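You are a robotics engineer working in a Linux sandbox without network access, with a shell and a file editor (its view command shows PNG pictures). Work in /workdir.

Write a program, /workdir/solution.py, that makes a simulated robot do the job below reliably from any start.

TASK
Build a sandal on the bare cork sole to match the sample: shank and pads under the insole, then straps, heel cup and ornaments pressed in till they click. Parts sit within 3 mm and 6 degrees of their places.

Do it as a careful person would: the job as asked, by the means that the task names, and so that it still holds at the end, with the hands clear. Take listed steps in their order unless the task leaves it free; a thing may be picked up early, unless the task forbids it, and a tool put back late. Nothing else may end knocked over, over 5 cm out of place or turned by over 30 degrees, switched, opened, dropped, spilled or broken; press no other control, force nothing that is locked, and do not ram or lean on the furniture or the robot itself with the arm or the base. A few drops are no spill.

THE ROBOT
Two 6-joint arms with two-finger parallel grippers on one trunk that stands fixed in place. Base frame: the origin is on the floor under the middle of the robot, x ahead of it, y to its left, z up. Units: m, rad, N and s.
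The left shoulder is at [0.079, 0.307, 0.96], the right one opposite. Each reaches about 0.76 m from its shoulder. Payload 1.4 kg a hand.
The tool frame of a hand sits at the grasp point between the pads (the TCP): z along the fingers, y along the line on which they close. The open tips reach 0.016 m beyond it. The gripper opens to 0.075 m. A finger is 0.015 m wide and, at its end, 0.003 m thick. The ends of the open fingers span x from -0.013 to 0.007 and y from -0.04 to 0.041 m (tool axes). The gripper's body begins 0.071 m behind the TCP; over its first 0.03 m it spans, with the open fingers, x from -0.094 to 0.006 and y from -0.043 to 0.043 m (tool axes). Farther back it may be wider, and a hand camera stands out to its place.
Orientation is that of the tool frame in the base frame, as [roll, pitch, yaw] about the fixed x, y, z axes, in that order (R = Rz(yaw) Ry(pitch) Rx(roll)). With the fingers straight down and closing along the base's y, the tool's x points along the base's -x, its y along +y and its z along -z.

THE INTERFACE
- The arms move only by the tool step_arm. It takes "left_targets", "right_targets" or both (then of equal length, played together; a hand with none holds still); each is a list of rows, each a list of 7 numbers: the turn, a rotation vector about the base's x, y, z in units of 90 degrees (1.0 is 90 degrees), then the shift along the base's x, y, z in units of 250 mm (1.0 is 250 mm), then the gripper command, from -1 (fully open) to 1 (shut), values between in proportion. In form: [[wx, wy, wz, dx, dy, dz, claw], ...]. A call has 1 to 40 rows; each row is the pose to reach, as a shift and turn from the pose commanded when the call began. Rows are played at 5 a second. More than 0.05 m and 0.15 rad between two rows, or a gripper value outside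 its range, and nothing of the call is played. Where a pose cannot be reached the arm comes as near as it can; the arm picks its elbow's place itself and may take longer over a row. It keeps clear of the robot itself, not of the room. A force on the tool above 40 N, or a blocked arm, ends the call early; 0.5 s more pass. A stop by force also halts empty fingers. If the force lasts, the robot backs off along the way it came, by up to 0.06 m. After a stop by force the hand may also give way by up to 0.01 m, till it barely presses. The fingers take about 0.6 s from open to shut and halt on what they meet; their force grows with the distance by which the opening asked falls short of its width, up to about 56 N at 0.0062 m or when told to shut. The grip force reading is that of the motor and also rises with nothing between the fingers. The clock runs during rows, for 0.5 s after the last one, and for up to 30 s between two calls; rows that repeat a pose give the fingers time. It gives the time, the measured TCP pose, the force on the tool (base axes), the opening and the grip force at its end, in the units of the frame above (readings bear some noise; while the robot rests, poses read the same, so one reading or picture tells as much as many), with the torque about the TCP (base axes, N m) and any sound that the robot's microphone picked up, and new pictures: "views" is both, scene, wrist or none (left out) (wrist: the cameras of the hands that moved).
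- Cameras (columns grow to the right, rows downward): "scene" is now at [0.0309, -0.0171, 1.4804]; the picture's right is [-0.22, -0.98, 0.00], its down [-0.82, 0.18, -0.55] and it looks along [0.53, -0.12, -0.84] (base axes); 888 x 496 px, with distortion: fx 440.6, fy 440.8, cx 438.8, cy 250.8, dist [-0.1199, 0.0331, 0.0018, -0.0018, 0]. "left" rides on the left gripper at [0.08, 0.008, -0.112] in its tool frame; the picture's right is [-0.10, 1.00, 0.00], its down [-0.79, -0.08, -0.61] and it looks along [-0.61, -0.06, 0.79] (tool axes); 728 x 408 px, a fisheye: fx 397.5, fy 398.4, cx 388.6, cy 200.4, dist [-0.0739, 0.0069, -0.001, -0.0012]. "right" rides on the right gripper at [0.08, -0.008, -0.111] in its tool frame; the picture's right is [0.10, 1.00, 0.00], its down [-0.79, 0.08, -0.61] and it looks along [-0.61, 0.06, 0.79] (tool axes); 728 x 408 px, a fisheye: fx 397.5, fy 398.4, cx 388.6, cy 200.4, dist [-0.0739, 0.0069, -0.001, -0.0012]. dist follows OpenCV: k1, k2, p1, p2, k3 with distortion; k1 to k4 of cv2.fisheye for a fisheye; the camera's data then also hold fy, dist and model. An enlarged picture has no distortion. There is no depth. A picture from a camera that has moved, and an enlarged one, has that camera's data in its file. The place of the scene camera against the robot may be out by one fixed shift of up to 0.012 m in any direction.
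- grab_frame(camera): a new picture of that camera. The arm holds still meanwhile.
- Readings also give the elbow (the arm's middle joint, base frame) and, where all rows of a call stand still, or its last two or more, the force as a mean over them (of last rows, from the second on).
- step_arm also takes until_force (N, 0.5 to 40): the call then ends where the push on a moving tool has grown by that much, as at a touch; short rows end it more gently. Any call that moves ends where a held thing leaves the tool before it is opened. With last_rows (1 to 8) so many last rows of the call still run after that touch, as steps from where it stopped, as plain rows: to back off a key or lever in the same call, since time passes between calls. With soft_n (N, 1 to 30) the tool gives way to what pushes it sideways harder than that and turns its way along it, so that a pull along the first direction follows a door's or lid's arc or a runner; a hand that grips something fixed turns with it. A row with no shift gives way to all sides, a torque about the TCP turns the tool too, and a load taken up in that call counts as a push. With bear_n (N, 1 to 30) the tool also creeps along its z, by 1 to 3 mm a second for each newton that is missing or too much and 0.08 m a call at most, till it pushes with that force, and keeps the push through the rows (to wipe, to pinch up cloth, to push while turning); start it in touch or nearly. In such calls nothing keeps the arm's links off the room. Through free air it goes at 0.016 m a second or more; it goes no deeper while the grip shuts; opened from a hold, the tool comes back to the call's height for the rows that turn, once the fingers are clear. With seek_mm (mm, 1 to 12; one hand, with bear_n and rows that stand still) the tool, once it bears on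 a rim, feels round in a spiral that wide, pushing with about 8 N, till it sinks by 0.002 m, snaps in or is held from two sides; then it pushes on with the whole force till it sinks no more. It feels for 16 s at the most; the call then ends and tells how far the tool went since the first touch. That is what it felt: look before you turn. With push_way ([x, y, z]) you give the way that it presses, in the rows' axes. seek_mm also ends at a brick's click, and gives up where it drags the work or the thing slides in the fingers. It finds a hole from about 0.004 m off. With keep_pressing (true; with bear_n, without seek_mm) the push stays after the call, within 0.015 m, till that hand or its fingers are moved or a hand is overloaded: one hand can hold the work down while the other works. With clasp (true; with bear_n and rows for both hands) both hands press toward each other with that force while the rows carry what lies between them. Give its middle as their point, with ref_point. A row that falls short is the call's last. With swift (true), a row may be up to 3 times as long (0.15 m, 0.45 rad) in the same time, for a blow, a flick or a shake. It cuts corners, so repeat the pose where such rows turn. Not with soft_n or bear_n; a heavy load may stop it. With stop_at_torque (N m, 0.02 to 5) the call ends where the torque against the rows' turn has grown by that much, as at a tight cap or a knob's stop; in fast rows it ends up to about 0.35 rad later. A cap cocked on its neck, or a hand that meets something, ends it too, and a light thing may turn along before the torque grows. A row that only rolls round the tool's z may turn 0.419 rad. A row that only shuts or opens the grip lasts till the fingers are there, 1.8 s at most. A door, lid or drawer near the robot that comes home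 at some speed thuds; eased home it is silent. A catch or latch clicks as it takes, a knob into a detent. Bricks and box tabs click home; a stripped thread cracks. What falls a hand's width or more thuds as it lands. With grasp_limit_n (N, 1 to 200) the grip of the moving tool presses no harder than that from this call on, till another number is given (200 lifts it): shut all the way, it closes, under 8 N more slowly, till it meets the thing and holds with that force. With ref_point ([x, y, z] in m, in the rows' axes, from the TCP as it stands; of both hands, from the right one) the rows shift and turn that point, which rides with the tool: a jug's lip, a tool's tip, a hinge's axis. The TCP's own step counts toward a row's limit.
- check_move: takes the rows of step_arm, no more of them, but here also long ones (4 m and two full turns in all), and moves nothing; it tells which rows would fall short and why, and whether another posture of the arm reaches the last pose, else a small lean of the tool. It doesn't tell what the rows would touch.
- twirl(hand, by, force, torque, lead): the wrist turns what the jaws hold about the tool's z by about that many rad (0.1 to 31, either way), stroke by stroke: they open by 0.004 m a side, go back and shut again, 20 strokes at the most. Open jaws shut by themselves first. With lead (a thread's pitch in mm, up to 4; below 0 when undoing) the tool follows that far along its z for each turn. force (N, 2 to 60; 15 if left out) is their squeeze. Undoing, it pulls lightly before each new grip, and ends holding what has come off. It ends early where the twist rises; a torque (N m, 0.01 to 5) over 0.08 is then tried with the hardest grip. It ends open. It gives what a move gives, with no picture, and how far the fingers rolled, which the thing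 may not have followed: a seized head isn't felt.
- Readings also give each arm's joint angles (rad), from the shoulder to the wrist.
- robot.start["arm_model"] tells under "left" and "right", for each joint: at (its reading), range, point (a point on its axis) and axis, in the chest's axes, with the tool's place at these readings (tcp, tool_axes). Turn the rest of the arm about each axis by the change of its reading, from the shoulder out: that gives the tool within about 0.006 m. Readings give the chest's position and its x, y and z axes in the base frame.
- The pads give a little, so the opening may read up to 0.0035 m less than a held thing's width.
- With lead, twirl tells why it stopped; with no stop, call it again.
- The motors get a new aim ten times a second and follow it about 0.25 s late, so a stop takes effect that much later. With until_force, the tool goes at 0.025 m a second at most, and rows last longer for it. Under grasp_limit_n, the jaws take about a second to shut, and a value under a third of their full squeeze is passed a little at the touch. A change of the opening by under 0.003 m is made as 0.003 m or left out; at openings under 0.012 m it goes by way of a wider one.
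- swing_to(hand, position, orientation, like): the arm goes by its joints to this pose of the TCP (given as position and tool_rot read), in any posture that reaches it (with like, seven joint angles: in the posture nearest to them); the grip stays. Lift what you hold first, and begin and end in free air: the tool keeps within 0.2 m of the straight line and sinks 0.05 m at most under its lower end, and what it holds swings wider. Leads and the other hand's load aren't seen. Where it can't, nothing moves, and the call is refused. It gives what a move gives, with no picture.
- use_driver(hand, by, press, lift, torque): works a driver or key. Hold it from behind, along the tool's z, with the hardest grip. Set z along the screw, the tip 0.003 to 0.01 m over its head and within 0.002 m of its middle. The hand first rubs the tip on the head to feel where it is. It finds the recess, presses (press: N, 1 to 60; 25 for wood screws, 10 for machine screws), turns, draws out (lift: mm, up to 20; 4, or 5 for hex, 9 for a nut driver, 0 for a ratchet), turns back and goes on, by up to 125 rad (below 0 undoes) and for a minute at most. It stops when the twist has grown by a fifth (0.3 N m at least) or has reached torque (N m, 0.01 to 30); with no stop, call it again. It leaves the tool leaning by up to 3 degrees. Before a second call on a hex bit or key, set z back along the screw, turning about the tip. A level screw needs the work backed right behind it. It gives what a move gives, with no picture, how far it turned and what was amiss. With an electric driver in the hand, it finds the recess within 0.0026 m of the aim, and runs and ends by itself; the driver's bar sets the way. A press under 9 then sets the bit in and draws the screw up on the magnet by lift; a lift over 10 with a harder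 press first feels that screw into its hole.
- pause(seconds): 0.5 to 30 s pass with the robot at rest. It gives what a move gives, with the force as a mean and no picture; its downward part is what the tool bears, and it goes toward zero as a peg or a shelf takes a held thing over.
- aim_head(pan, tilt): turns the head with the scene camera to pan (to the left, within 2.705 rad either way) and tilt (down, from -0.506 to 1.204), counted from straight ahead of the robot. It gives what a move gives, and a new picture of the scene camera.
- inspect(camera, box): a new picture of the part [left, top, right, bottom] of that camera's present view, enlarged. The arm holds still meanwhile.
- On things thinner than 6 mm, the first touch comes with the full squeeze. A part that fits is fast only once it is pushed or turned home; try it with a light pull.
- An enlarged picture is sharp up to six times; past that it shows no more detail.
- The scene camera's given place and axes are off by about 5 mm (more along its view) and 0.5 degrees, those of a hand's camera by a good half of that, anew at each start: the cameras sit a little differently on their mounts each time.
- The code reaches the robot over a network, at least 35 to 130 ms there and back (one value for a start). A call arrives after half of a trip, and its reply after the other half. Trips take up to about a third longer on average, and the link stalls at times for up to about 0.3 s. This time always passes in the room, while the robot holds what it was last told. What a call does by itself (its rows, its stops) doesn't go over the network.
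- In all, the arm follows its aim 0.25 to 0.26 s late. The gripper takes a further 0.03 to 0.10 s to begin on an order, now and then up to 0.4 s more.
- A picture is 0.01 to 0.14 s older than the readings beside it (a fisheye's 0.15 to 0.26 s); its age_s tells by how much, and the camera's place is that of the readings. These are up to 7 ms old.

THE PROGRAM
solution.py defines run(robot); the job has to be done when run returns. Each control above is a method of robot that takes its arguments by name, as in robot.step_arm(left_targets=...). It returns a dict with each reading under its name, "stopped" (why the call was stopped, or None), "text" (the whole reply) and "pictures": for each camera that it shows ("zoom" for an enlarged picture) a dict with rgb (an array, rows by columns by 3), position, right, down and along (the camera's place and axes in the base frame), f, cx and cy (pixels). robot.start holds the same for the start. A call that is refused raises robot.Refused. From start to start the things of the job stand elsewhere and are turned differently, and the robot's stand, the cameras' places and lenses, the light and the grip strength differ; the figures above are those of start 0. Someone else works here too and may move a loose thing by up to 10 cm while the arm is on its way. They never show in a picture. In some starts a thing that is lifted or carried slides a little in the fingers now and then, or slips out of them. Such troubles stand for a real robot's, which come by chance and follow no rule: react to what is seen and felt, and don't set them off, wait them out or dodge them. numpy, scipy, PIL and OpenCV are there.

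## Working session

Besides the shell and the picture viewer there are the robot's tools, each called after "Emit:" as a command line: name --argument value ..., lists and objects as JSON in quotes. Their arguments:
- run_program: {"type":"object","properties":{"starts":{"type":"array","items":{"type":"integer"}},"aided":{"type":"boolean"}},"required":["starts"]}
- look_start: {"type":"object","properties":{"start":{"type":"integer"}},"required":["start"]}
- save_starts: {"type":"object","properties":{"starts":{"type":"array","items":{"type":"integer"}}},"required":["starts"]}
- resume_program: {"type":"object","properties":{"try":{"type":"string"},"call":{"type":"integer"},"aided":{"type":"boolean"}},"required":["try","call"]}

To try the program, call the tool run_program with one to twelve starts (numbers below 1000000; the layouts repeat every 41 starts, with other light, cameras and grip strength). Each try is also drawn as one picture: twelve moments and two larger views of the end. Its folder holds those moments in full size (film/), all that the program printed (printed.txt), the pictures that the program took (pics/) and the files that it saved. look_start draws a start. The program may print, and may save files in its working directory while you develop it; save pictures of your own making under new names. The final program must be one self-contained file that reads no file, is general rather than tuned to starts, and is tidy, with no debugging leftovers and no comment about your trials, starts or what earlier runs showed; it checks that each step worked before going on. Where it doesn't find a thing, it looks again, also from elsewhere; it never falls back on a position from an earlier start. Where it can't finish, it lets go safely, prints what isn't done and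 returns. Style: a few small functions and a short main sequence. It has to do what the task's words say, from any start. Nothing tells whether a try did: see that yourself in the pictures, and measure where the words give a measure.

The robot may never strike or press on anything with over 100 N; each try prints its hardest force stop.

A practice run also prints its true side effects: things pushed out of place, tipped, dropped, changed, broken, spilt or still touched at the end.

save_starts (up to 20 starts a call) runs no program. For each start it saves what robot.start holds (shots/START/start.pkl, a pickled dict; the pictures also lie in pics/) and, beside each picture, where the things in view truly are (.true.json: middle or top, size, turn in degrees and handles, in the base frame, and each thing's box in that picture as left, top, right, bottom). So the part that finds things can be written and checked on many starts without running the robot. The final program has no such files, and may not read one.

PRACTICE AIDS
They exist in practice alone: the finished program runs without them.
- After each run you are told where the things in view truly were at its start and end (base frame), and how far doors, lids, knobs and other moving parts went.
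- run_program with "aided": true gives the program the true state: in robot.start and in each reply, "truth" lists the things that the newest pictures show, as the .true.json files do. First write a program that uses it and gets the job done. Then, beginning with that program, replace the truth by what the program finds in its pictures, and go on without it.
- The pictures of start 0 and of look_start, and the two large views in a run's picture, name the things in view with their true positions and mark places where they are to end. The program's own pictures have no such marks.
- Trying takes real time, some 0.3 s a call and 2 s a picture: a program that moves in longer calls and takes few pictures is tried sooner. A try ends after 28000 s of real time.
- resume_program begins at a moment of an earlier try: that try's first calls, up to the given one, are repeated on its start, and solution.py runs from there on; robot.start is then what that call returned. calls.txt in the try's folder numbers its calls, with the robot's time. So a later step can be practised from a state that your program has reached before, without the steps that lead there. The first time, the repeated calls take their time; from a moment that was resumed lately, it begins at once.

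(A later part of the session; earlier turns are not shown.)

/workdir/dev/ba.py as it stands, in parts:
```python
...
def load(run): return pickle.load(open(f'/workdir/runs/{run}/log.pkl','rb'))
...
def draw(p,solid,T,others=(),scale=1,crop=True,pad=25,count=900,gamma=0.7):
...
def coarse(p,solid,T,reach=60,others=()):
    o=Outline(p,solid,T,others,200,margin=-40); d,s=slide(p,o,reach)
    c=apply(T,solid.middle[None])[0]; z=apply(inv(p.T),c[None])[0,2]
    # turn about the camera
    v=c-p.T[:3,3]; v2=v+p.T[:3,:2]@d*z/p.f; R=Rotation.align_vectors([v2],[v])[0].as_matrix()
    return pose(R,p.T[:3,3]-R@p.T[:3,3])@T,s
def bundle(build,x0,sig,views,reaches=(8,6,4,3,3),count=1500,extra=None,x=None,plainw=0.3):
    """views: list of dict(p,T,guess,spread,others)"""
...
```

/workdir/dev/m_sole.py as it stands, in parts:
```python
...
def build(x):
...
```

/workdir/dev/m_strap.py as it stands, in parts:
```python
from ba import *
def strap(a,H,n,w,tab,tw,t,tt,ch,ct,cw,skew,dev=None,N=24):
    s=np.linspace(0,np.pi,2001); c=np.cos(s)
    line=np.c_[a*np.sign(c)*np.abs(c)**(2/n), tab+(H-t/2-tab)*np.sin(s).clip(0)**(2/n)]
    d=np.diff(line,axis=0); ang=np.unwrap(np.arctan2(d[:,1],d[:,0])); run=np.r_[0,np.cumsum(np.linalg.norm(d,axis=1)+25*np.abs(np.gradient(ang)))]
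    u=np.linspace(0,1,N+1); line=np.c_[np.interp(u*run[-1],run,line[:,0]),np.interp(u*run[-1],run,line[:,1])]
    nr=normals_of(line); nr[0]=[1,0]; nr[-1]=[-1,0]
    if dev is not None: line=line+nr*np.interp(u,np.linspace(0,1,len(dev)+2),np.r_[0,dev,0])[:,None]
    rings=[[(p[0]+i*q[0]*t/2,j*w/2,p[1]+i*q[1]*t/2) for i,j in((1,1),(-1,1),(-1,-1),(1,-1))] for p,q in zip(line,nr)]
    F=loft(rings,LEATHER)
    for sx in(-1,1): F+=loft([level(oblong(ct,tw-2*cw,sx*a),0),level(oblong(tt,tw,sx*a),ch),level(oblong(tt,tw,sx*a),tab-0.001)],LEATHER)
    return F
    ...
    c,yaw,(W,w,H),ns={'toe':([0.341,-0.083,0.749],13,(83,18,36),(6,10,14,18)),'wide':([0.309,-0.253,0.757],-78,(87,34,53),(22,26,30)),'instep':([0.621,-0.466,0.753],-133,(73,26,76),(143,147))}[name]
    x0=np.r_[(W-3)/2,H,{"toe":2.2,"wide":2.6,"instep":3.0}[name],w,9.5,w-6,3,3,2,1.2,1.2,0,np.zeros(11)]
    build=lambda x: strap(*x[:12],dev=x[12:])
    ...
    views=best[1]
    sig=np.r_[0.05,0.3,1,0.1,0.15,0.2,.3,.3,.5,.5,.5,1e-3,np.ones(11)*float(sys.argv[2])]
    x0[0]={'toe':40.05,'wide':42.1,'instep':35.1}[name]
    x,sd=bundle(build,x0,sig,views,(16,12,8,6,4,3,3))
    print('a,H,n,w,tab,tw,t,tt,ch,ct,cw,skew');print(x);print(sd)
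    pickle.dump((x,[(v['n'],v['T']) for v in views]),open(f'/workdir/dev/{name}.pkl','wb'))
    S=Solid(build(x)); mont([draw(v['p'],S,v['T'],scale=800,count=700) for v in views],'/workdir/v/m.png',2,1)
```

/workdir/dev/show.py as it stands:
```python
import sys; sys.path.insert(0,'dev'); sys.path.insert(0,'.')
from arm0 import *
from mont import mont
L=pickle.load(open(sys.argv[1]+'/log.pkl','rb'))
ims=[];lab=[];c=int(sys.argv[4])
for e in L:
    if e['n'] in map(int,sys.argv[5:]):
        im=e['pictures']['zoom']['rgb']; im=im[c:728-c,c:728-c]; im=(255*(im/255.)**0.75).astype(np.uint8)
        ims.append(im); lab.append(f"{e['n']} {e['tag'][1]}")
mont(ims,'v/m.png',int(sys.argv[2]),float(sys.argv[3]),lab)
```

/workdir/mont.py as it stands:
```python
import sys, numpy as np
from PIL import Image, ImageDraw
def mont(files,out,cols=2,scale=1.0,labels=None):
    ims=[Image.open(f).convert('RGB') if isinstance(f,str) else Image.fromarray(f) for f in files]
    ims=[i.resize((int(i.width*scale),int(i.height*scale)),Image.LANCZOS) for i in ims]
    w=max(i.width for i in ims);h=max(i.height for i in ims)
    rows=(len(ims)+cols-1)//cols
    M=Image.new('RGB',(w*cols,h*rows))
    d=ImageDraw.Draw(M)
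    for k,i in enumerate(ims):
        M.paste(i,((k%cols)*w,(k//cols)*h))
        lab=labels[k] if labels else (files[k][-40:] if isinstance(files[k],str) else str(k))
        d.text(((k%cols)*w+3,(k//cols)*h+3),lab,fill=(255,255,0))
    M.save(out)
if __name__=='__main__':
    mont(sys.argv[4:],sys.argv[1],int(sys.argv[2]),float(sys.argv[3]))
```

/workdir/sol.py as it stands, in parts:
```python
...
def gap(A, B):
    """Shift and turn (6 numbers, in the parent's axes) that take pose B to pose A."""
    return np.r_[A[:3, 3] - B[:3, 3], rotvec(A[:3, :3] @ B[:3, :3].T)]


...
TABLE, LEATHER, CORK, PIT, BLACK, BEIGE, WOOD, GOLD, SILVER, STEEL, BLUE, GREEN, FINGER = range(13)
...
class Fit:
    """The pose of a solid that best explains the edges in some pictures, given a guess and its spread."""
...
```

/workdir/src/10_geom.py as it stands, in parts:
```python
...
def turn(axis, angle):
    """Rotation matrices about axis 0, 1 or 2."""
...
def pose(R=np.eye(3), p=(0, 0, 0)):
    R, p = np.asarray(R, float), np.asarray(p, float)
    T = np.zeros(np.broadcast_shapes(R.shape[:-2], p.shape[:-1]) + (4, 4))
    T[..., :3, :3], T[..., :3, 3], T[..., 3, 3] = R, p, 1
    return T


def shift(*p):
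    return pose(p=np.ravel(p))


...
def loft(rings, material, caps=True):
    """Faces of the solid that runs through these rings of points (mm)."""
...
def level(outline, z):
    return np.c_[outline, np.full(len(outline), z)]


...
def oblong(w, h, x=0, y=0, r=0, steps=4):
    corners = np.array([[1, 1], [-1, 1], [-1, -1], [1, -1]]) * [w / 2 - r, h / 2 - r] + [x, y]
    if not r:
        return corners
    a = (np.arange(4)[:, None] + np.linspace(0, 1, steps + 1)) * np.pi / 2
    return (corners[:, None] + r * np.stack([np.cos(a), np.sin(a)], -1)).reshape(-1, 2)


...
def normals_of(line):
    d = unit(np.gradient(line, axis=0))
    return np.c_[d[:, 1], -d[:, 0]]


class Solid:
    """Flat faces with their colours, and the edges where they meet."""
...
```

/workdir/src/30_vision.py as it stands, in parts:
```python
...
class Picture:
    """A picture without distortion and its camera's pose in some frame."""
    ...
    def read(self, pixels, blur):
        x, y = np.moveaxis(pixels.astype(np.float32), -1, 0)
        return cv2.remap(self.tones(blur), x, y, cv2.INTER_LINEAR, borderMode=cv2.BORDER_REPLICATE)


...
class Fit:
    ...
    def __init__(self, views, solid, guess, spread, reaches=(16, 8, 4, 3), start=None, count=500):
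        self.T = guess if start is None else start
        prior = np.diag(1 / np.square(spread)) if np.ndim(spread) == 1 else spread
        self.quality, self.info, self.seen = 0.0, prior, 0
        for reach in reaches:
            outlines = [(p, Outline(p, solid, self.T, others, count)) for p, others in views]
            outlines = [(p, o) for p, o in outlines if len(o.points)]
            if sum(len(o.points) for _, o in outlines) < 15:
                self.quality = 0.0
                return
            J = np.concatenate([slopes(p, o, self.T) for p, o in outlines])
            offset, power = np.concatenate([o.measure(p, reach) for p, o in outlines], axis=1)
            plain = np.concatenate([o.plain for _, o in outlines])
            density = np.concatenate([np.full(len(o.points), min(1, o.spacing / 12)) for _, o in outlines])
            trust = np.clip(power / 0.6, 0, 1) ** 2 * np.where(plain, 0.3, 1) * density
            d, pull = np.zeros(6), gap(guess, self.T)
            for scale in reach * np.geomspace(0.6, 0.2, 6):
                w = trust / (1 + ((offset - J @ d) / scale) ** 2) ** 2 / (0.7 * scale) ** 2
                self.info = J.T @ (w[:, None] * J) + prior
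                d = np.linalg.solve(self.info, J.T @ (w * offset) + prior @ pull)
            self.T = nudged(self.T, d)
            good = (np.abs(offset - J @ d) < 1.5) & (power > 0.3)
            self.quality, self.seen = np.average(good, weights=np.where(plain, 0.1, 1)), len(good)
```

View /workdir/v/m.png

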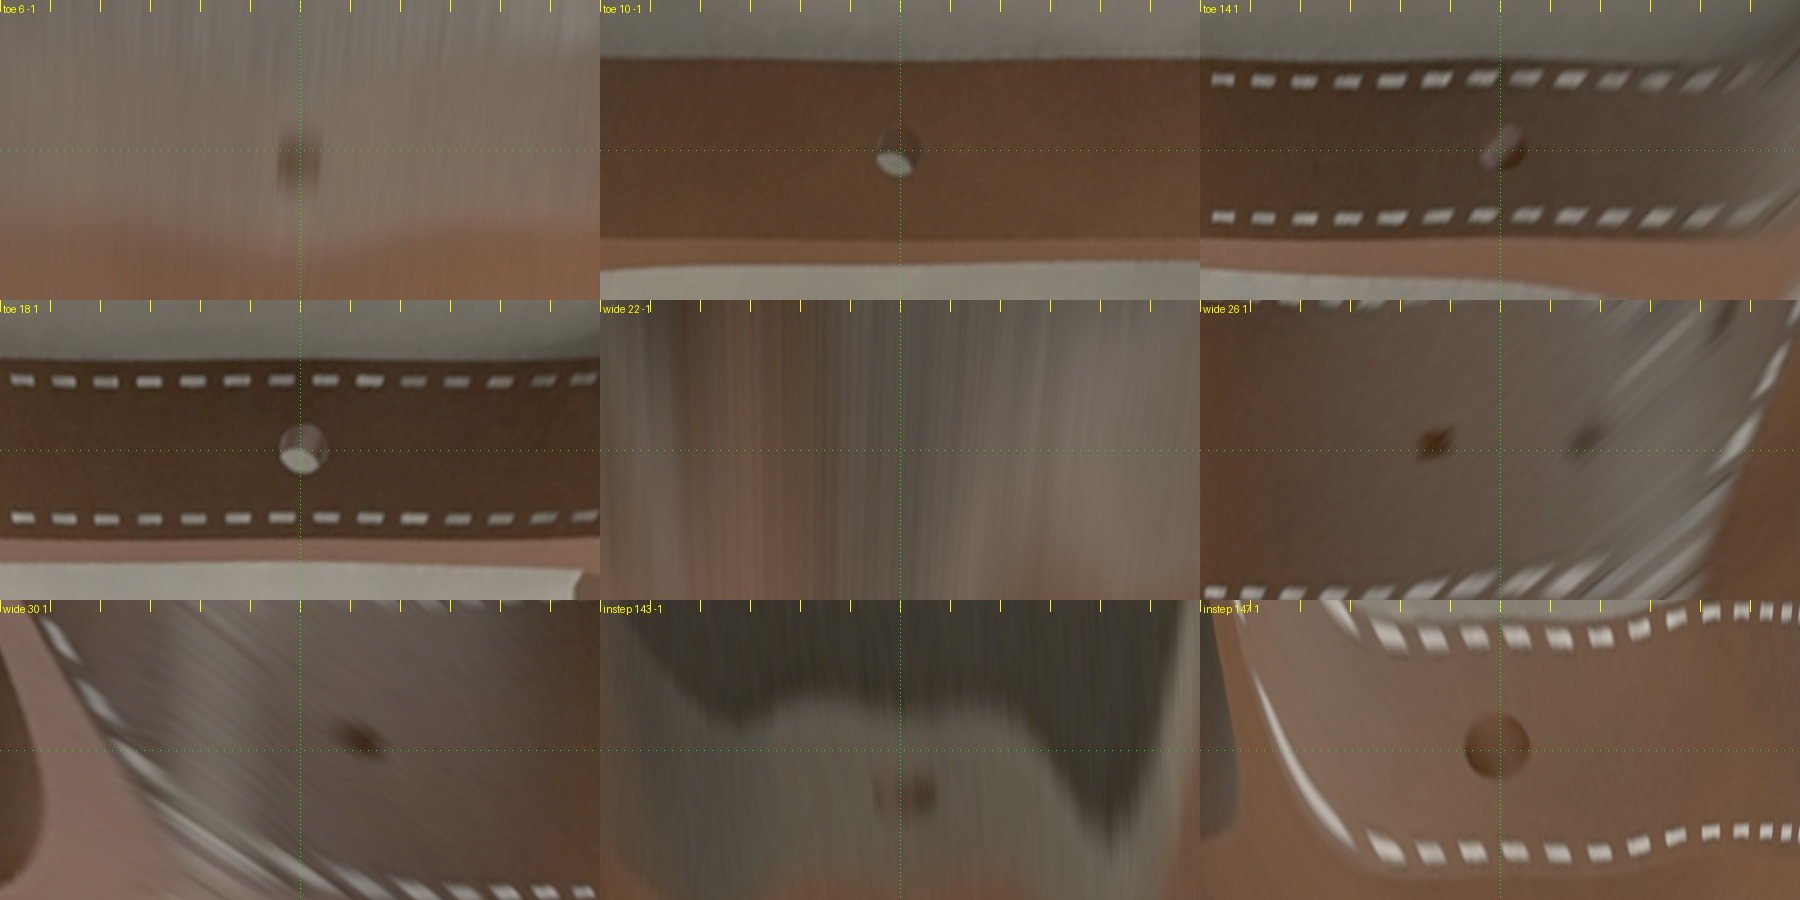

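View /workdir/v/a.png

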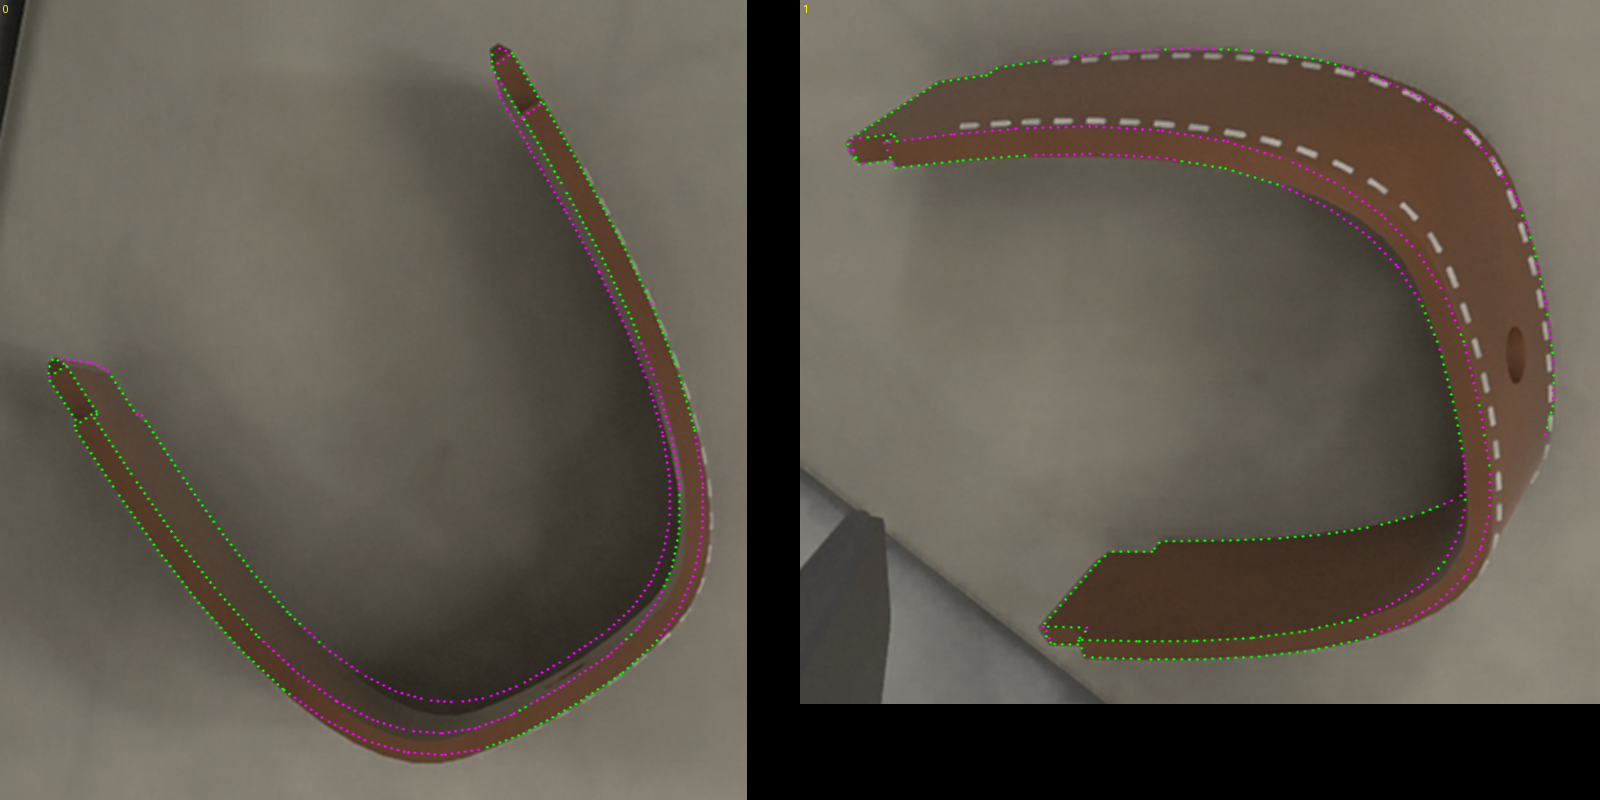

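```bash
cd /workdir && sed -i 's/line=np.c_\[a\*np.sign(c)\*np.abs(c)\*\*(2\/n),/line=np.c_[np.sign(c)*(skew+(a-skew)*np.abs(c)**(2\/n)),/; s/s=np.linspace(0,np.pi,2001)/s=np.r_[np.linspace(0,np.pi\/2-1e-6,1000),np.linspace(np.pi\/2+1e-6,np.pi,1000)]/; s/.5,.5,.5,1e-3,/.5,.5,.5,5,/; s/3,3,2,1.2,1.2,0,np/3,3,2,1.2,1.2,{"toe":6,"wide":12,"instep":12}[name],np/; s/{"toe":2.2,"wide":2.6,"instep":3.0}\[name\]/2.0/' dev/m_strap.py && for n in toe wide instep; do python3 dev/m_strap.py $n 0.001 | tail -5; done
```

```text
reach 3 inl/rms [0.948 0.231] dx 0.042
[0.93 0.95 0.97 0.95]
a,H,n,w,tab,tw,t,tt,ch,ct,cw,skew
[40.079 35.532  2.297 17.866  9.548 11.899  2.959  2.881  1.993  1.073  1.454 -2.087  0.    -0.     0.    -0.     0.     0.     0.    -0.     0.    -0.     0.   ]
[0.048 0.089 0.009 0.048 0.08  0.105 0.028 0.065 0.131 0.113 0.122 0.173 0.001 0.001 0.001 0.001 0.001 0.001 0.001 0.001 0.001 0.001 0.001]
reach 3 inl/rms [0.921 0.228] dx 0.148
[0.83 0.97 0.96]
a,H,n,w,tab,tw,t,tt,ch,ct,cw,skew
[42.116 53.015  2.44  33.938  9.537 27.867  2.954  2.945  1.992  1.179  1.459  5.082 -0.    -0.     0.    -0.    -0.     0.    -0.    -0.     0.    -0.    -0.   ]
[0.047 0.096 0.015 0.068 0.069 0.097 0.031 0.076 0.135 0.188 0.135 0.424 0.001 0.001 0.001 0.001 0.001 0.001 0.001 0.001 0.001 0.001 0.001]
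reach 3 inl/rms [0.834 0.273] dx 0.117
[0.81 0.86]
a,H,n,w,tab,tw,t,tt,ch,ct,cw,skew
[35.129 75.75   2.535 25.952  9.413 19.955  2.895  2.963  2.165  0.764  1.279  9.326 -0.    -0.     0.    -0.    -0.     0.    -0.    -0.     0.    -0.    -0.   ]
[0.046 0.163 0.016 0.075 0.12  0.148 0.032 0.068 0.183 0.222 0.233 0.227 0.001 0.001 0.001 0.001 0.001 0.001 0.001 0.001 0.001 0.001 0.001]
```

```bash
cd /workdir && python3 - <<'E'
s=open('dev/m_strap.py').read()
s=s.replace("np.interp(u,np.linspace(0,1,len(dev)+2),np.r_[0,dev,0])","CubicSpline(np.linspace(0,1,2*len(dev)+1),np.r_[0,dev,dev[-2::-1],0])(u)").replace("from ba import *","from ba import *\nfrom scipy.interpolate import CubicSpline")
s=s.replace("np.zeros(11)","np.zeros(6)").replace("np.ones(11)","np.ones(6)").replace('{"toe":6,"wide":12,"instep":12}[name]','0').replace("H,2.0,w",'H,{"toe":2.22,"wide":2.58,"instep":3.2}[name],w').replace(".5,.5,.5,5,",".5,.5,.5,1e-3,").replace("0.05,0.3,1,0.1","0.05,0.3,.01,0.1").replace("(16,12,8,6,4,3,3)","(16,16,12,12,8,8,6,6,4,3,3)")
s=s.replace("    F=loft(rings,LEATHER)","    strap.line=line; F=loft(rings,LEATHER)").replace("    S=Solid(build(x)); mont","    build(x); print(strap.line[:13].round(2).tolist())\n    S=Solid(build(x)); mont")
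open('dev/m_strap.py','w').write(s)
E
for n in toe wide instep; do python3 dev/m_strap.py $n 1.5 | tail -6; done
```

```text
reach 3 inl/rms [0.968 0.158] dx 0.009
[0.97 0.95 0.98 0.97]
a,H,n,w,tab,tw,t,tt,ch,ct,cw,skew
[40.07  35.934  2.219 17.852  9.495 11.876  2.956  2.91   1.986  1.083  1.419 -0.    -0.049 -0.065 -0.241 -0.551 -0.598 -0.393]
[0.049 0.259 0.01  0.047 0.083 0.104 0.027 0.063 0.131 0.118 0.125 0.001 0.047 0.102 0.172 0.225 0.256 0.268]
[[40.07, 9.49], [39.76, 13.2], [38.97, 16.37], [37.64, 19.34], [35.72, 22.14], [33.16, 24.74], [29.93, 27.08], [26.08, 29.09], [21.69, 30.76], [16.85, 32.09], [11.63, 33.12], [6.06, 33.81], [0.0, 34.06]]
reach 3 inl/rms [0.96  0.192] dx 0.02
[0.94 0.96 0.97]
a,H,n,w,tab,tw,t,tt,ch,ct,cw,skew
[42.11  53.044  2.58  33.96   9.532 27.88   2.956  2.895  2.014  1.203  1.412 -0.    -0.238 -0.171  0.191  0.332  0.106  0.423]
[0.048 0.258 0.01  0.068 0.07  0.094 0.028 0.073 0.132 0.184 0.132 0.001 0.04  0.079 0.15  0.221 0.258 0.267]
[[42.11, 9.53], [41.77, 16.93], [40.96, 23.17], [39.61, 28.68], [37.73, 33.58], [35.32, 37.95], [32.32, 41.8], [28.66, 45.06], [24.31, 47.65], [19.31, 49.48], [13.71, 50.76], [7.44, 51.66], [0.0, 51.99]]
reach 3 inl/rms [0.939 0.217] dx 0.084
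[0.95 0.92]
a,H,n,w,tab,tw,t,tt,ch,ct,cw,skew
[35.097 76.019  3.2   26.033  9.448 19.945  2.964  2.927  1.917  1.143  1.385 -0.    -0.473 -0.999 -0.923 -0.226 -0.242 -0.298]
[0.047 0.248 0.01  0.075 0.105 0.132 0.029 0.054 0.148 0.186 0.218 0.001 0.03  0.045 0.092 0.178 0.253 0.26 ]
[[35.1, 9.45], [34.88, 19.68], [34.37, 29.35], [33.48, 38.37], [32.14, 46.6], [30.36, 53.85], [28.18, 59.98], [25.65, 64.96], [22.59, 68.79], [18.81, 71.45], [14.24, 73.13], [8.42, 74.03], [0.0, 74.24]]
```

View /workdir/v/m.png

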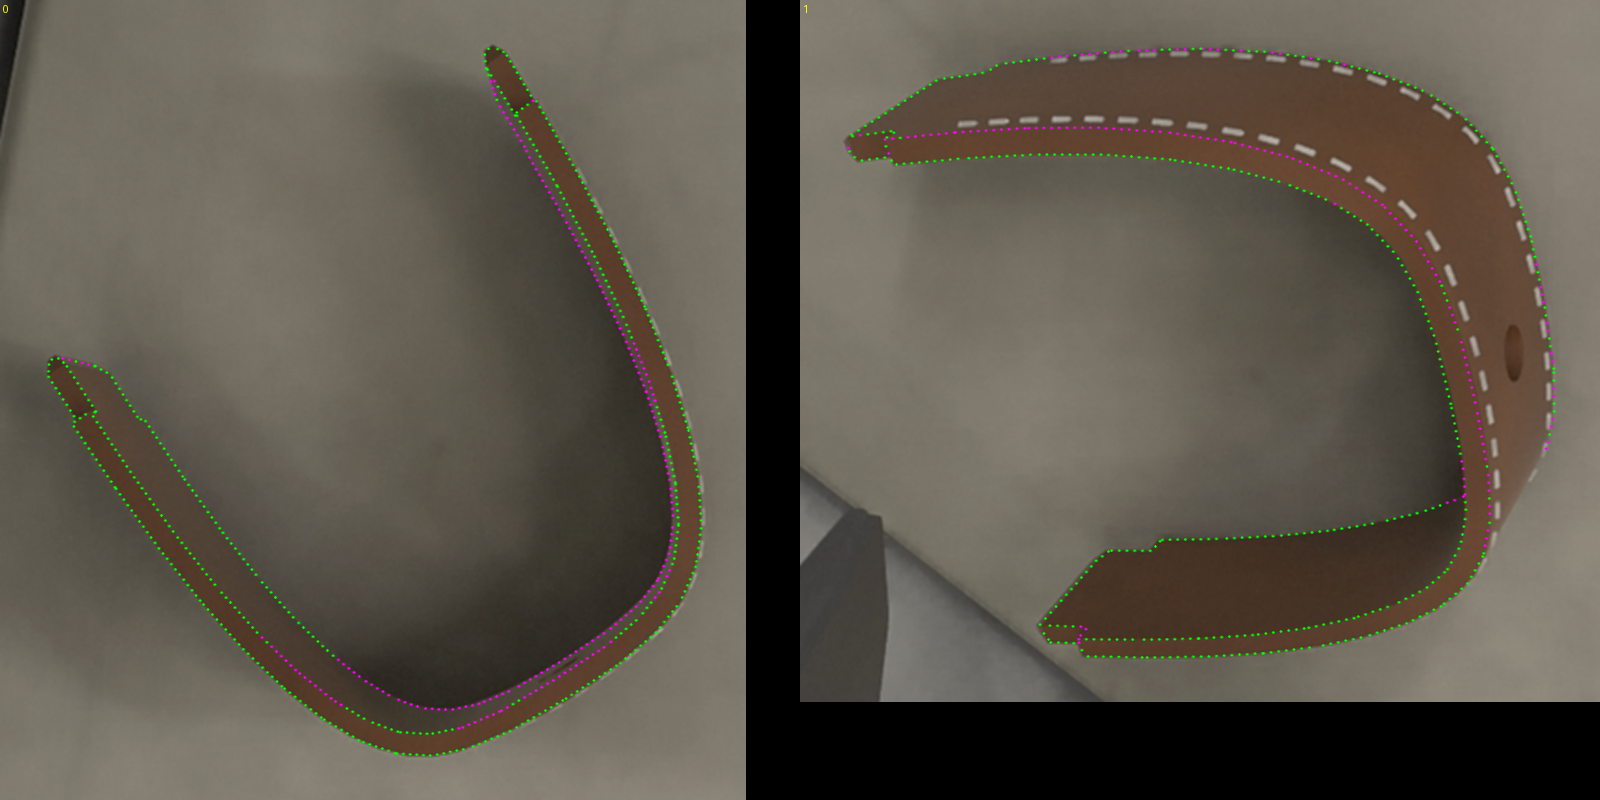

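```bash
cd /workdir && python3 - <<'E'
import sys; sys.path.insert(0,'dev')
from ba import *
L=load('008_start1'); print([(e['n'],e['tag'][1]) for e in L if e['tag'] and e['tag'][0]=='zoom'])
E
python3 dev/show.py runs/008_start1 3 1 100 $(seq 55 89)
```

```text
[(6, 'toe strap'), (10, 'toe strap'), (14, 'toe strap'), (18, 'toe strap'), (22, 'wide strap'), (26, 'wide strap'), (30, 'wide strap'), (34, 'small dome stud'), (38, 'small dome stud'), (42, 'small dome stud'), (46, 'small dome stud'), (50, 'small dome stud'), (55, 'heel cup'), (59, 'heel cup'), (63, 'heel cup'), (67, 'heel cup'), (72, 'heel cup'), (77, 'heel cup'), (81, 'heel cup'), (85, 'heel cup'), (89, 'heel cup'), (93, 'large dome stud'), (97, 'large dome stud'), (101, 'large dome stud'), (105, 'large dome stud'), (110, 'sandal buckle'), (114, 'sandal buckle'), (118, 'sandal buckle'), (122, 'sandal buckle'), (127, 'sandal buckle'), (131, 'sandal buckle'), (135, 'sandal buckle'), (139, 'sandal buckle'), (143, 'instep strap'), (147, 'instep strap'), (151, 'instep strap'), (158, 'forefoot pad'), (162, 'forefoot pad'), (166, 'forefoot pad'), (170, 'forefoot pad'), (174, 'shoe shank'), (178, 'shoe shank'), (182, 'shoe shank'), (186, 'shoe shank'), (191, 'heel pad'), (196, 'leather insole'), (200, 'leather insole'), (204, 'leather insole'), (209, 'leather insole')]Traceback (most recent call last):
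  File "/workdir/dev/show.py", line 8, in <module>
    im=e['pictures']['zoom']['rgb']; im=im[c:728-c,c:728-c]; im=(255*(im/255.)**0.75).astype(np.uint8)
       ~~~~~~~~~~~~~^^^^^^^^
KeyError: 'zoom'
```

View /workdir/v/m.png

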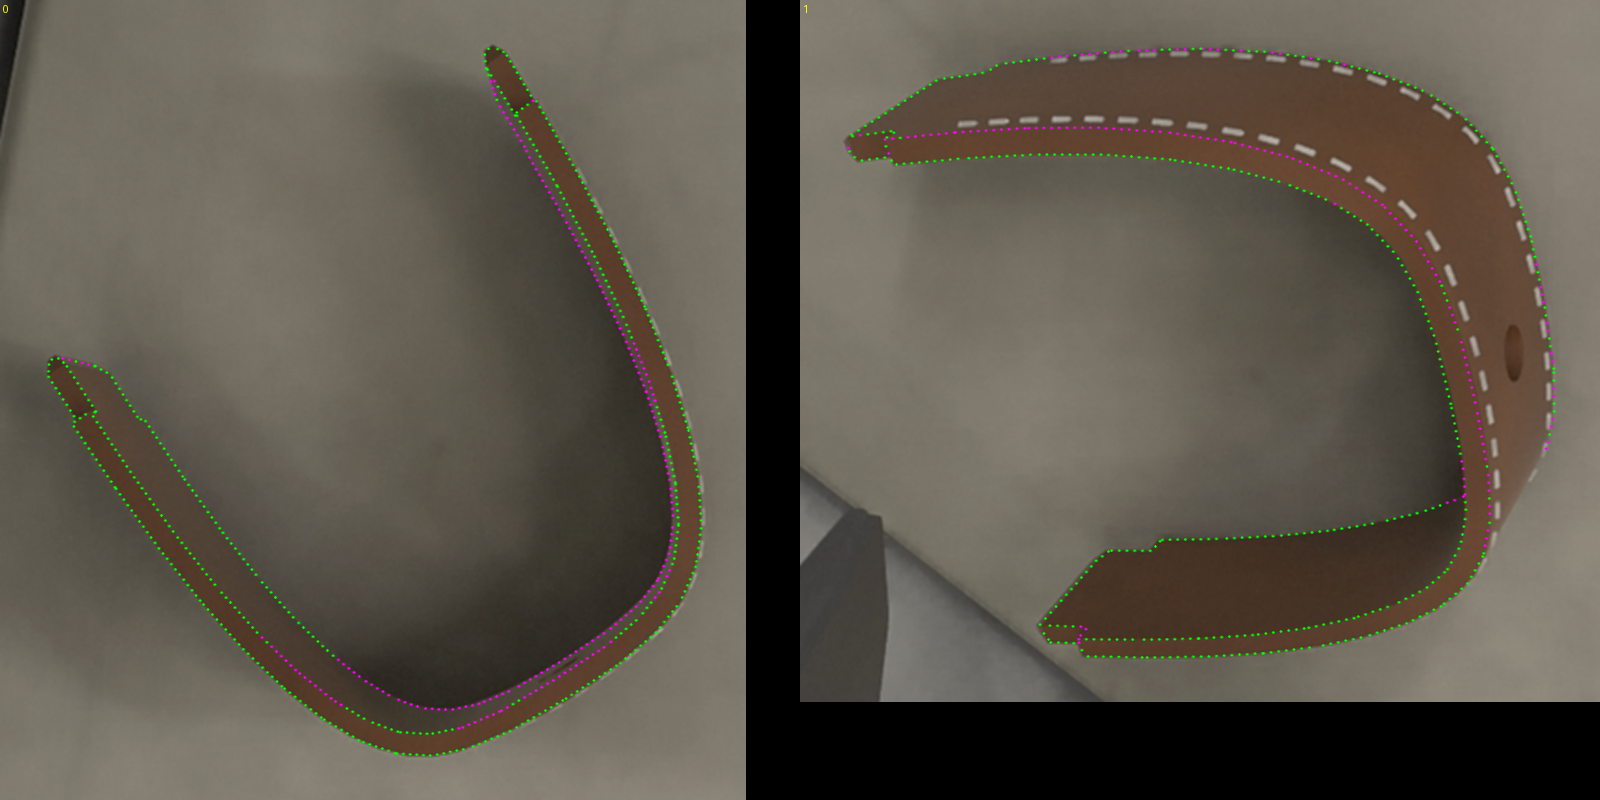

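```bash
cd /workdir && sed -i "s/if e\['n'\] in map(int,sys.argv\[5:\]):/if e['n'] in map(int,sys.argv[5:]) and 'zoom' in e['pictures']:/" dev/show.py && python3 dev/show.py runs/008_start1 3 0.9 100 $(seq 55 89)
```

```text
(no output)
```

View /workdir/v/m.png

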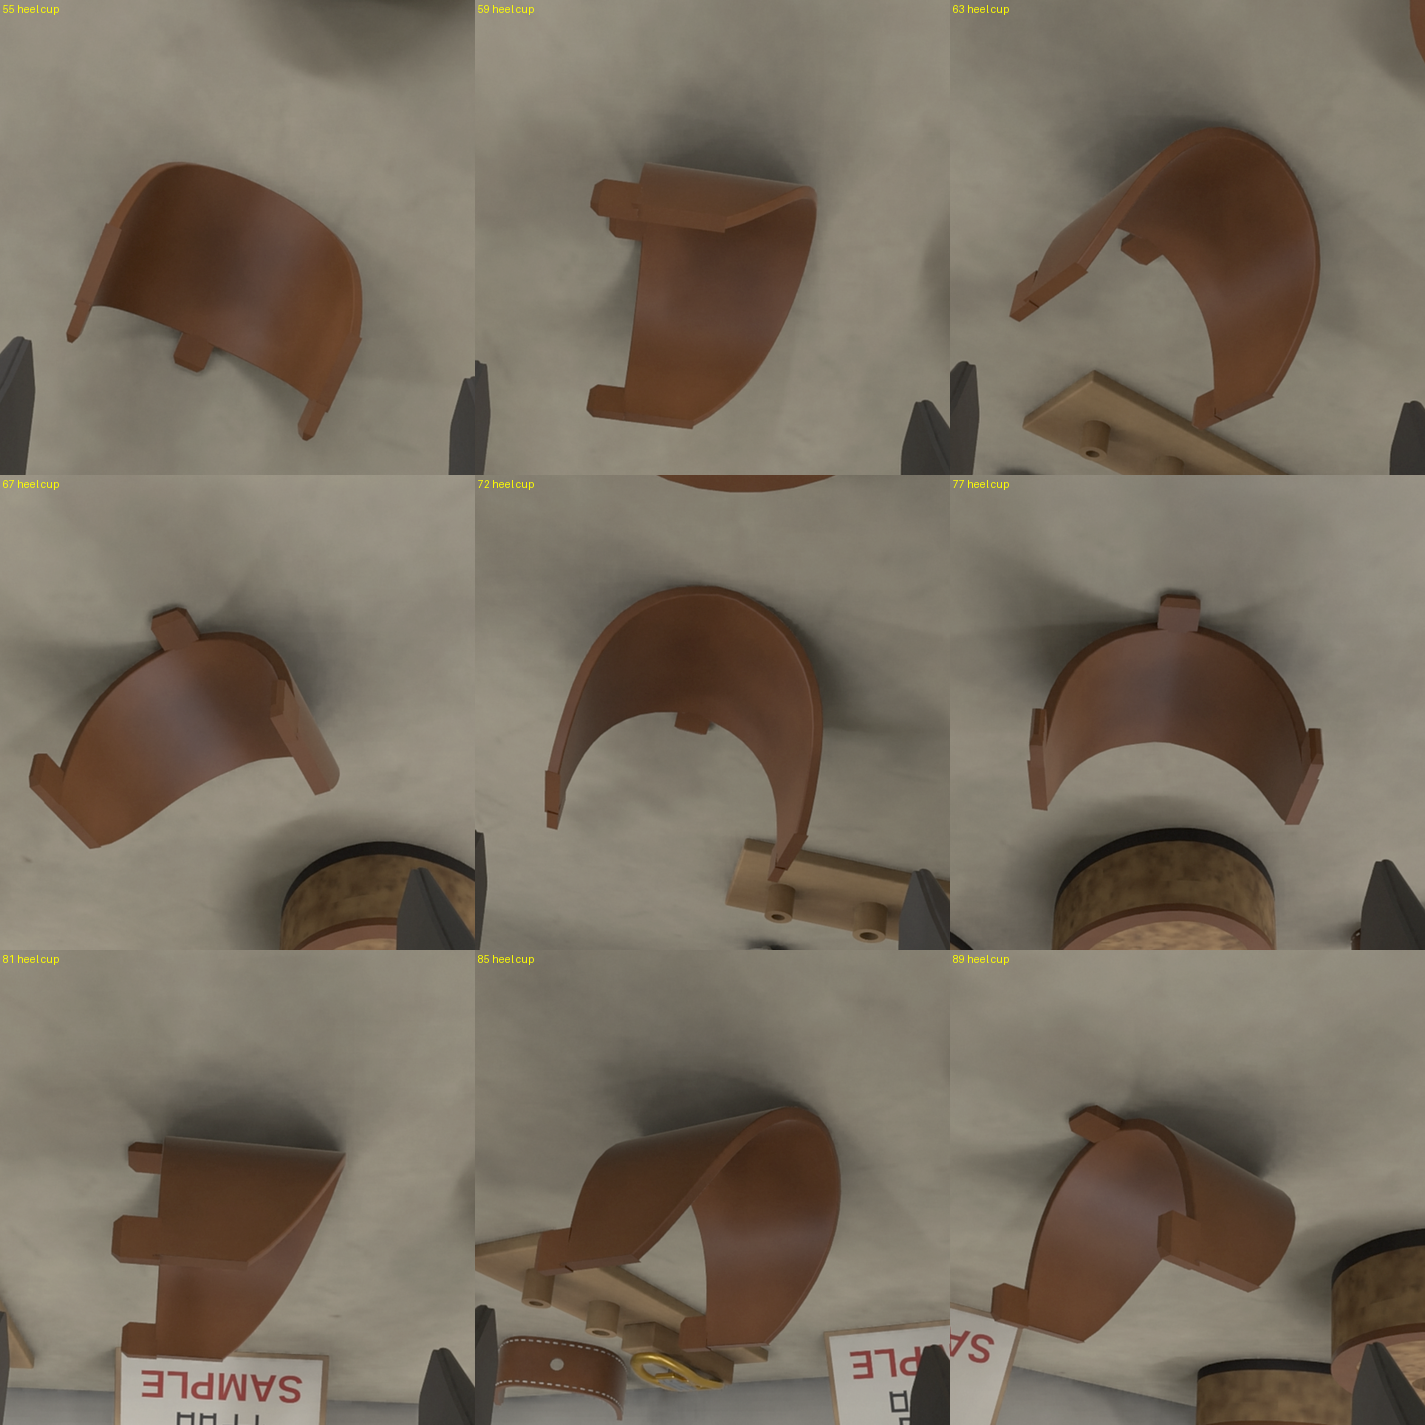

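```bash
cd /workdir && cat > dev/m_cup.py <<'E'
from ba import *
from scipy.interpolate import CubicSpline
half=np.array([(32.3,46),(31.9,37),(30.8,28),(28.5,19.5),(24.2,12),(17.5,5.7),(9.3,1.6),(0,0)])
base=np.r_[half,half[-2::-1]*[-1,1]]; nb=normals_of(base); u=np.linspace(0,1,len(base))
h0=np.interp(u,[0,.25,.5,.75,1],[31,48,57,48,31])
def build(x):
    t,tab,tw,ax,ay,bx,bt,e1,e2,yaw,cx=x[:11]; pts=base+nb*x[11:26,None]; pts[0,1]+=e1; pts[-1,1]+=e2; h=h0+x[26:41]
    uu=np.linspace(0,1,29); line=CubicSpline(u,pts)(uu); hh=CubicSpline(u,h)(uu); nr=normals_of(line); build.pts=np.c_[pts,h]
    F=loft([[(*(p+i*q*t/2),z) for i,z in((1,tab),(-1,tab),(-1,H),(1,H))] for p,q,H in zip(line,nr,hh)],LEATHER)
    for X,Y,a in((ax,ay,yaw),(-ax,ay,-yaw),(cx,bx,np.pi/2)):
        R=turn(2,a)[:2,:2]
        F+=loft([level(oblong(w,l)@R.T+[X,Y],z) for w,l,z in((1.2,tw-2.8,0),(3,tw,2),(3,tw,tab-0.001))],LEATHER)
    return F
if __name__=='__main__':
    L=load('008_start1'); x0=np.r_[3,9.5,10,32.35,40.4,0,0,0,0,0,0,np.zeros(30)]; S=Solid(build(x0)); print(S.low,S.high)
    T0=pose(turn(2,np.radians(175))@turn(0,np.pi/2),[0.467,-0.251,0.763])@shift(-S.middle); views=[]
    for e in L:
        if e['tag'] and e['tag'][:2]==('zoom','heel cup'):
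            p=Picture(e['pictures']['zoom']); T,s=coarse(p,S,T0,80); sp=[.01]*3+[.05]*3
            f=Fit([(p,())],S,T0,sp,(24,16,12,8,6,4,3),T); print(e['n'],round(s,2),round(f.quality,2),gap(f.T,T0)*[1e3,1e3,1e3,57,57,57])
            views.append(dict(p=p,T=f.T,guess=T0,spread=sp,n=e['n']))
    sig=np.r_[.1,.3,.5,.03,.5,.03,1,1,1,.05,.3,np.ones(15),np.ones(15)*3]
    x,sd=bundle(build,x0,sig,views,(24,16,16,12,12,8,8,6,6,4,3,3))
    print('t,tab,tw,ax,ay,bx,bt,e1,e2,yaw,cx');print(x);print(sd); S=Solid(build(x)); print(build.pts.round(2).tolist(),S.high-S.low)
    pickle.dump((x,[(v['n'],v['T']) for v in views]),open(f'/workdir/dev/cup.pkl','wb'))
    mont([draw(v['p'],S,v['T'],scale=600,count=700) for v in views[:6]],'/workdir/v/m.png',3,1)
E
python3 dev/m_cup.py
```

```text
[-0.034 -0.002  0.   ] [0.034 0.046 0.057]
55 0.61 0.57 [-2.34  -6.556  1.865 -0.014 -1.197 -0.828]
59 0.5 0.47 [ 6.15  -1.914  0.183  0.604 -1.247 -0.048]
63 0.54 0.45 [-1.965  2.467  4.819 -0.92  -1.721 -3.444]
67 0.53 0.53 [ 9.979  1.071  0.799  0.815 -2.719 -0.167]
72 0.61 0.66 [-5.301 -3.225 -1.021 -3.286 -0.811 -0.558]
77 0.59 0.46 [ 4.571  1.985  1.022  2.28  -1.099 -2.022]
81 0.46 0.52 [ 5.292 -0.664  5.707  2.243 -1.496 -0.05 ]
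85 0.44 0.36 [-3.171  5.683  3.972  3.407 -2.353 -1.707]
89 0.49 0.54 [ 6.195 -3.518  6.325  0.94  -1.39   0.299]
reach 24 inl/rms [0.682 1.162] dx 3.124
reach 16 inl/rms [0.779 0.749] dx 0.407
reach 16 inl/rms [0.784 0.753] dx 0.177
reach 12 inl/rms [0.808 0.603] dx 0.301
reach 12 inl/rms [0.807 0.615] dx 0.309
reach 8 inl/rms [0.857 0.429] dx 0.24
reach 8 inl/rms [0.847 0.446] dx 0.349
reach 6 inl/rms [0.868 0.357] dx 0.416
reach 6 inl/rms [0.86  0.369] dx 0.134
reach 4 inl/rms [0.894 0.284] dx 0.152
reach 3 inl/rms [0.915 0.232] dx 0.121
reach 3 inl/rms [0.928 0.231] dx 0.103
[0.93 0.96 0.87 0.94 0.93 0.93 0.98 0.87 0.94]
t,tab,tw,ax,ay,bx,bt,e1,e2,yaw,cx
[ 2.583  9.641  9.843 32.354 40.526  0.     0.    -0.483 -0.94   0.011  0.03  -0.822  0.018  0.197  0.468  0.456  0.297  0.347  0.077  0.407  0.348  0.544  0.536  0.328  0.076 -1.175 -1.963  1.565
  3.353  3.451  3.373  3.514  2.544  0.522  2.555  3.506  3.337  3.408  3.221  1.478 -1.964]
[0.017 0.022 0.028 0.029 0.063 0.03  1.    0.077 0.068 0.003 0.049 0.045 0.041 0.041 0.04  0.043 0.044 0.048 0.06  0.051 0.048 0.045 0.042 0.041 0.045 0.049 0.098 0.103 0.095 0.094 0.09  0.085 0.076
 0.074 0.073 0.073 0.075 0.078 0.081 0.091 0.107]
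[[33.12, 45.48, 29.04], [31.88, 37.0, 37.42], [30.61, 28.04, 44.07], [28.07, 19.68, 49.02], [23.84, 12.28, 52.66], [17.33, 5.94, 55.37], [9.19, 1.93, 56.97], [0.0, 0.08, 57.52], [-9.17, 1.99, 56.98], [-17.3, 5.99, 55.36], [-23.77, 12.34, 52.62], [-28.0, 19.7, 48.98], [-30.48, 28.06, 43.94], [-31.82, 37.01, 37.34], [-33.47, 45.01, 29.04]] [0.069 0.047 0.058]
```

View /workdir/v/m.png

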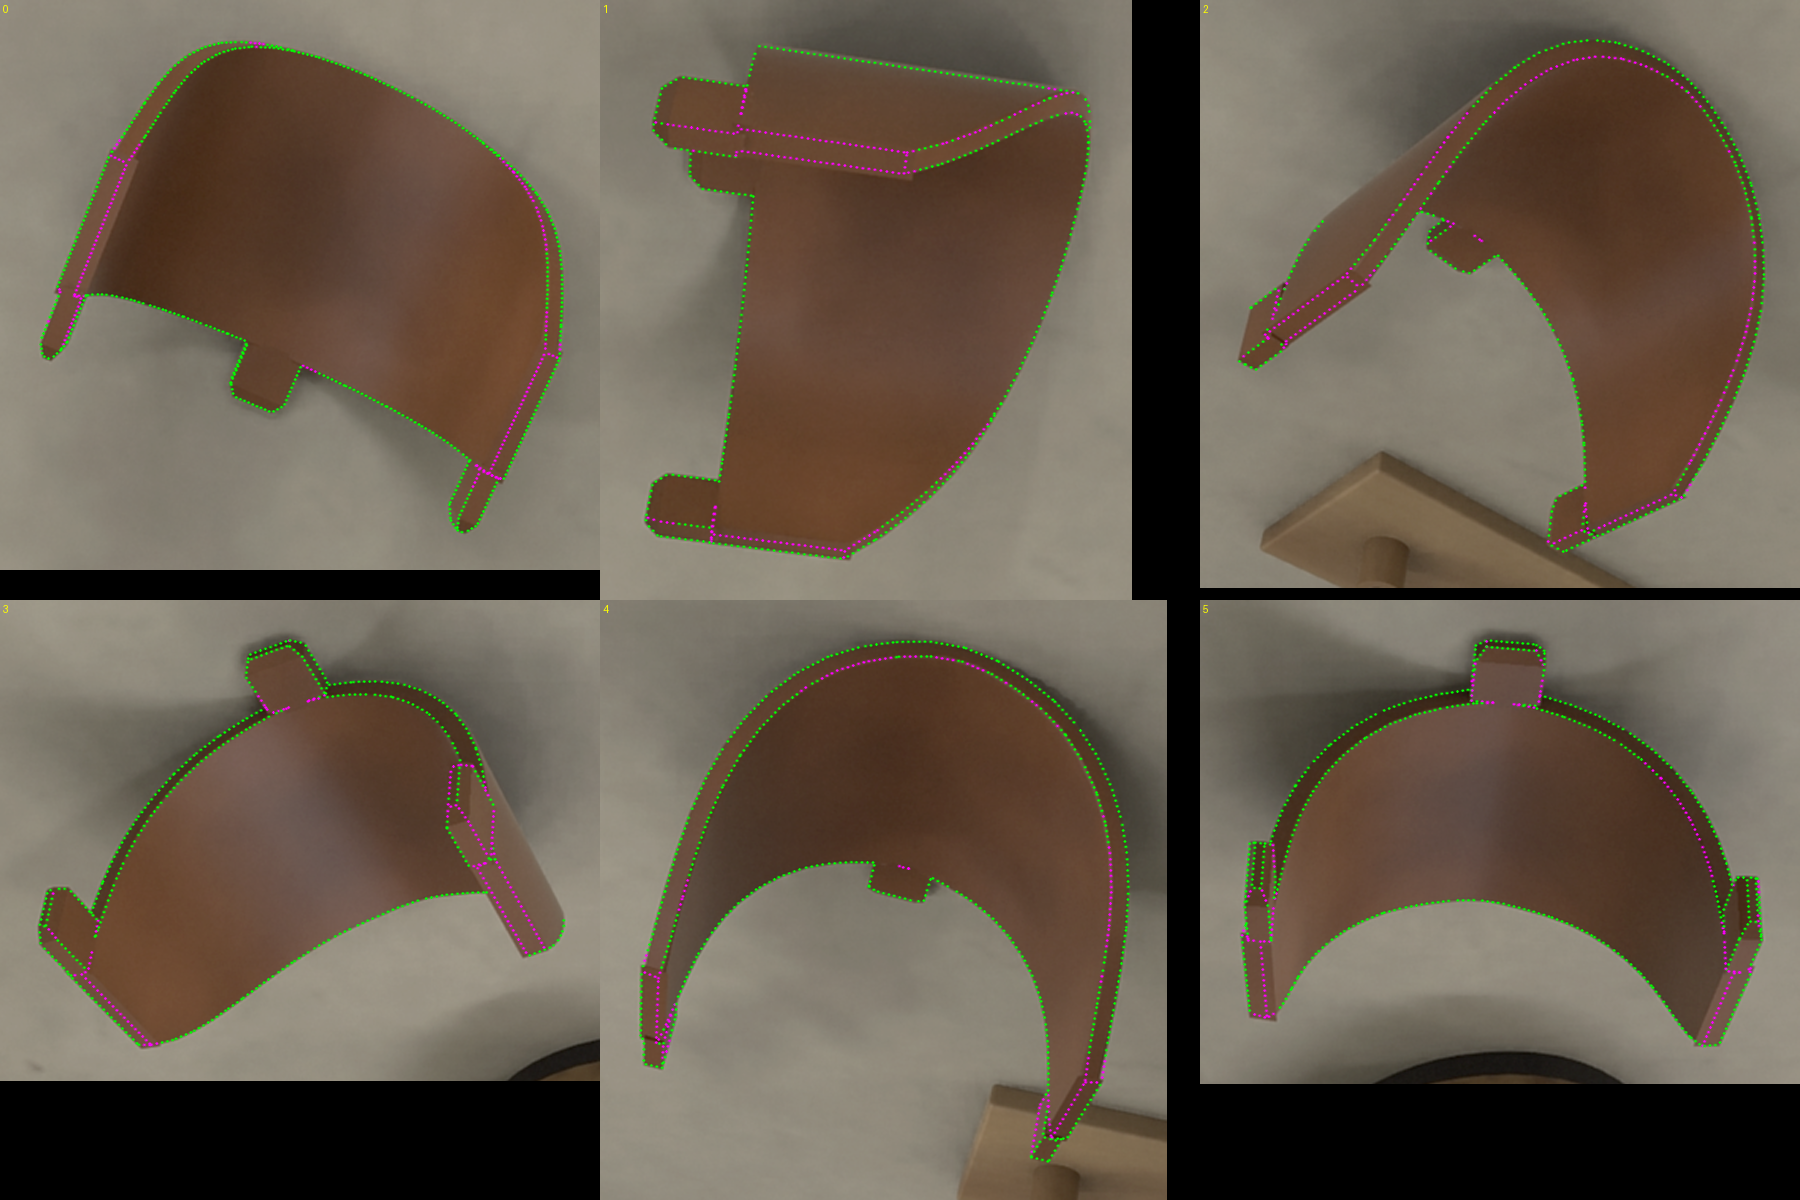

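```bash
cd /workdir && python3 dev/show.py runs/008_start1 4 1.1 160 $(seq 110 139); cp v/m.png v/a.png; python3 dev/show.py runs/008_start1 5 1.5 240 $(seq 34 50) $(seq 93 105)
```

```text
(no output)
```

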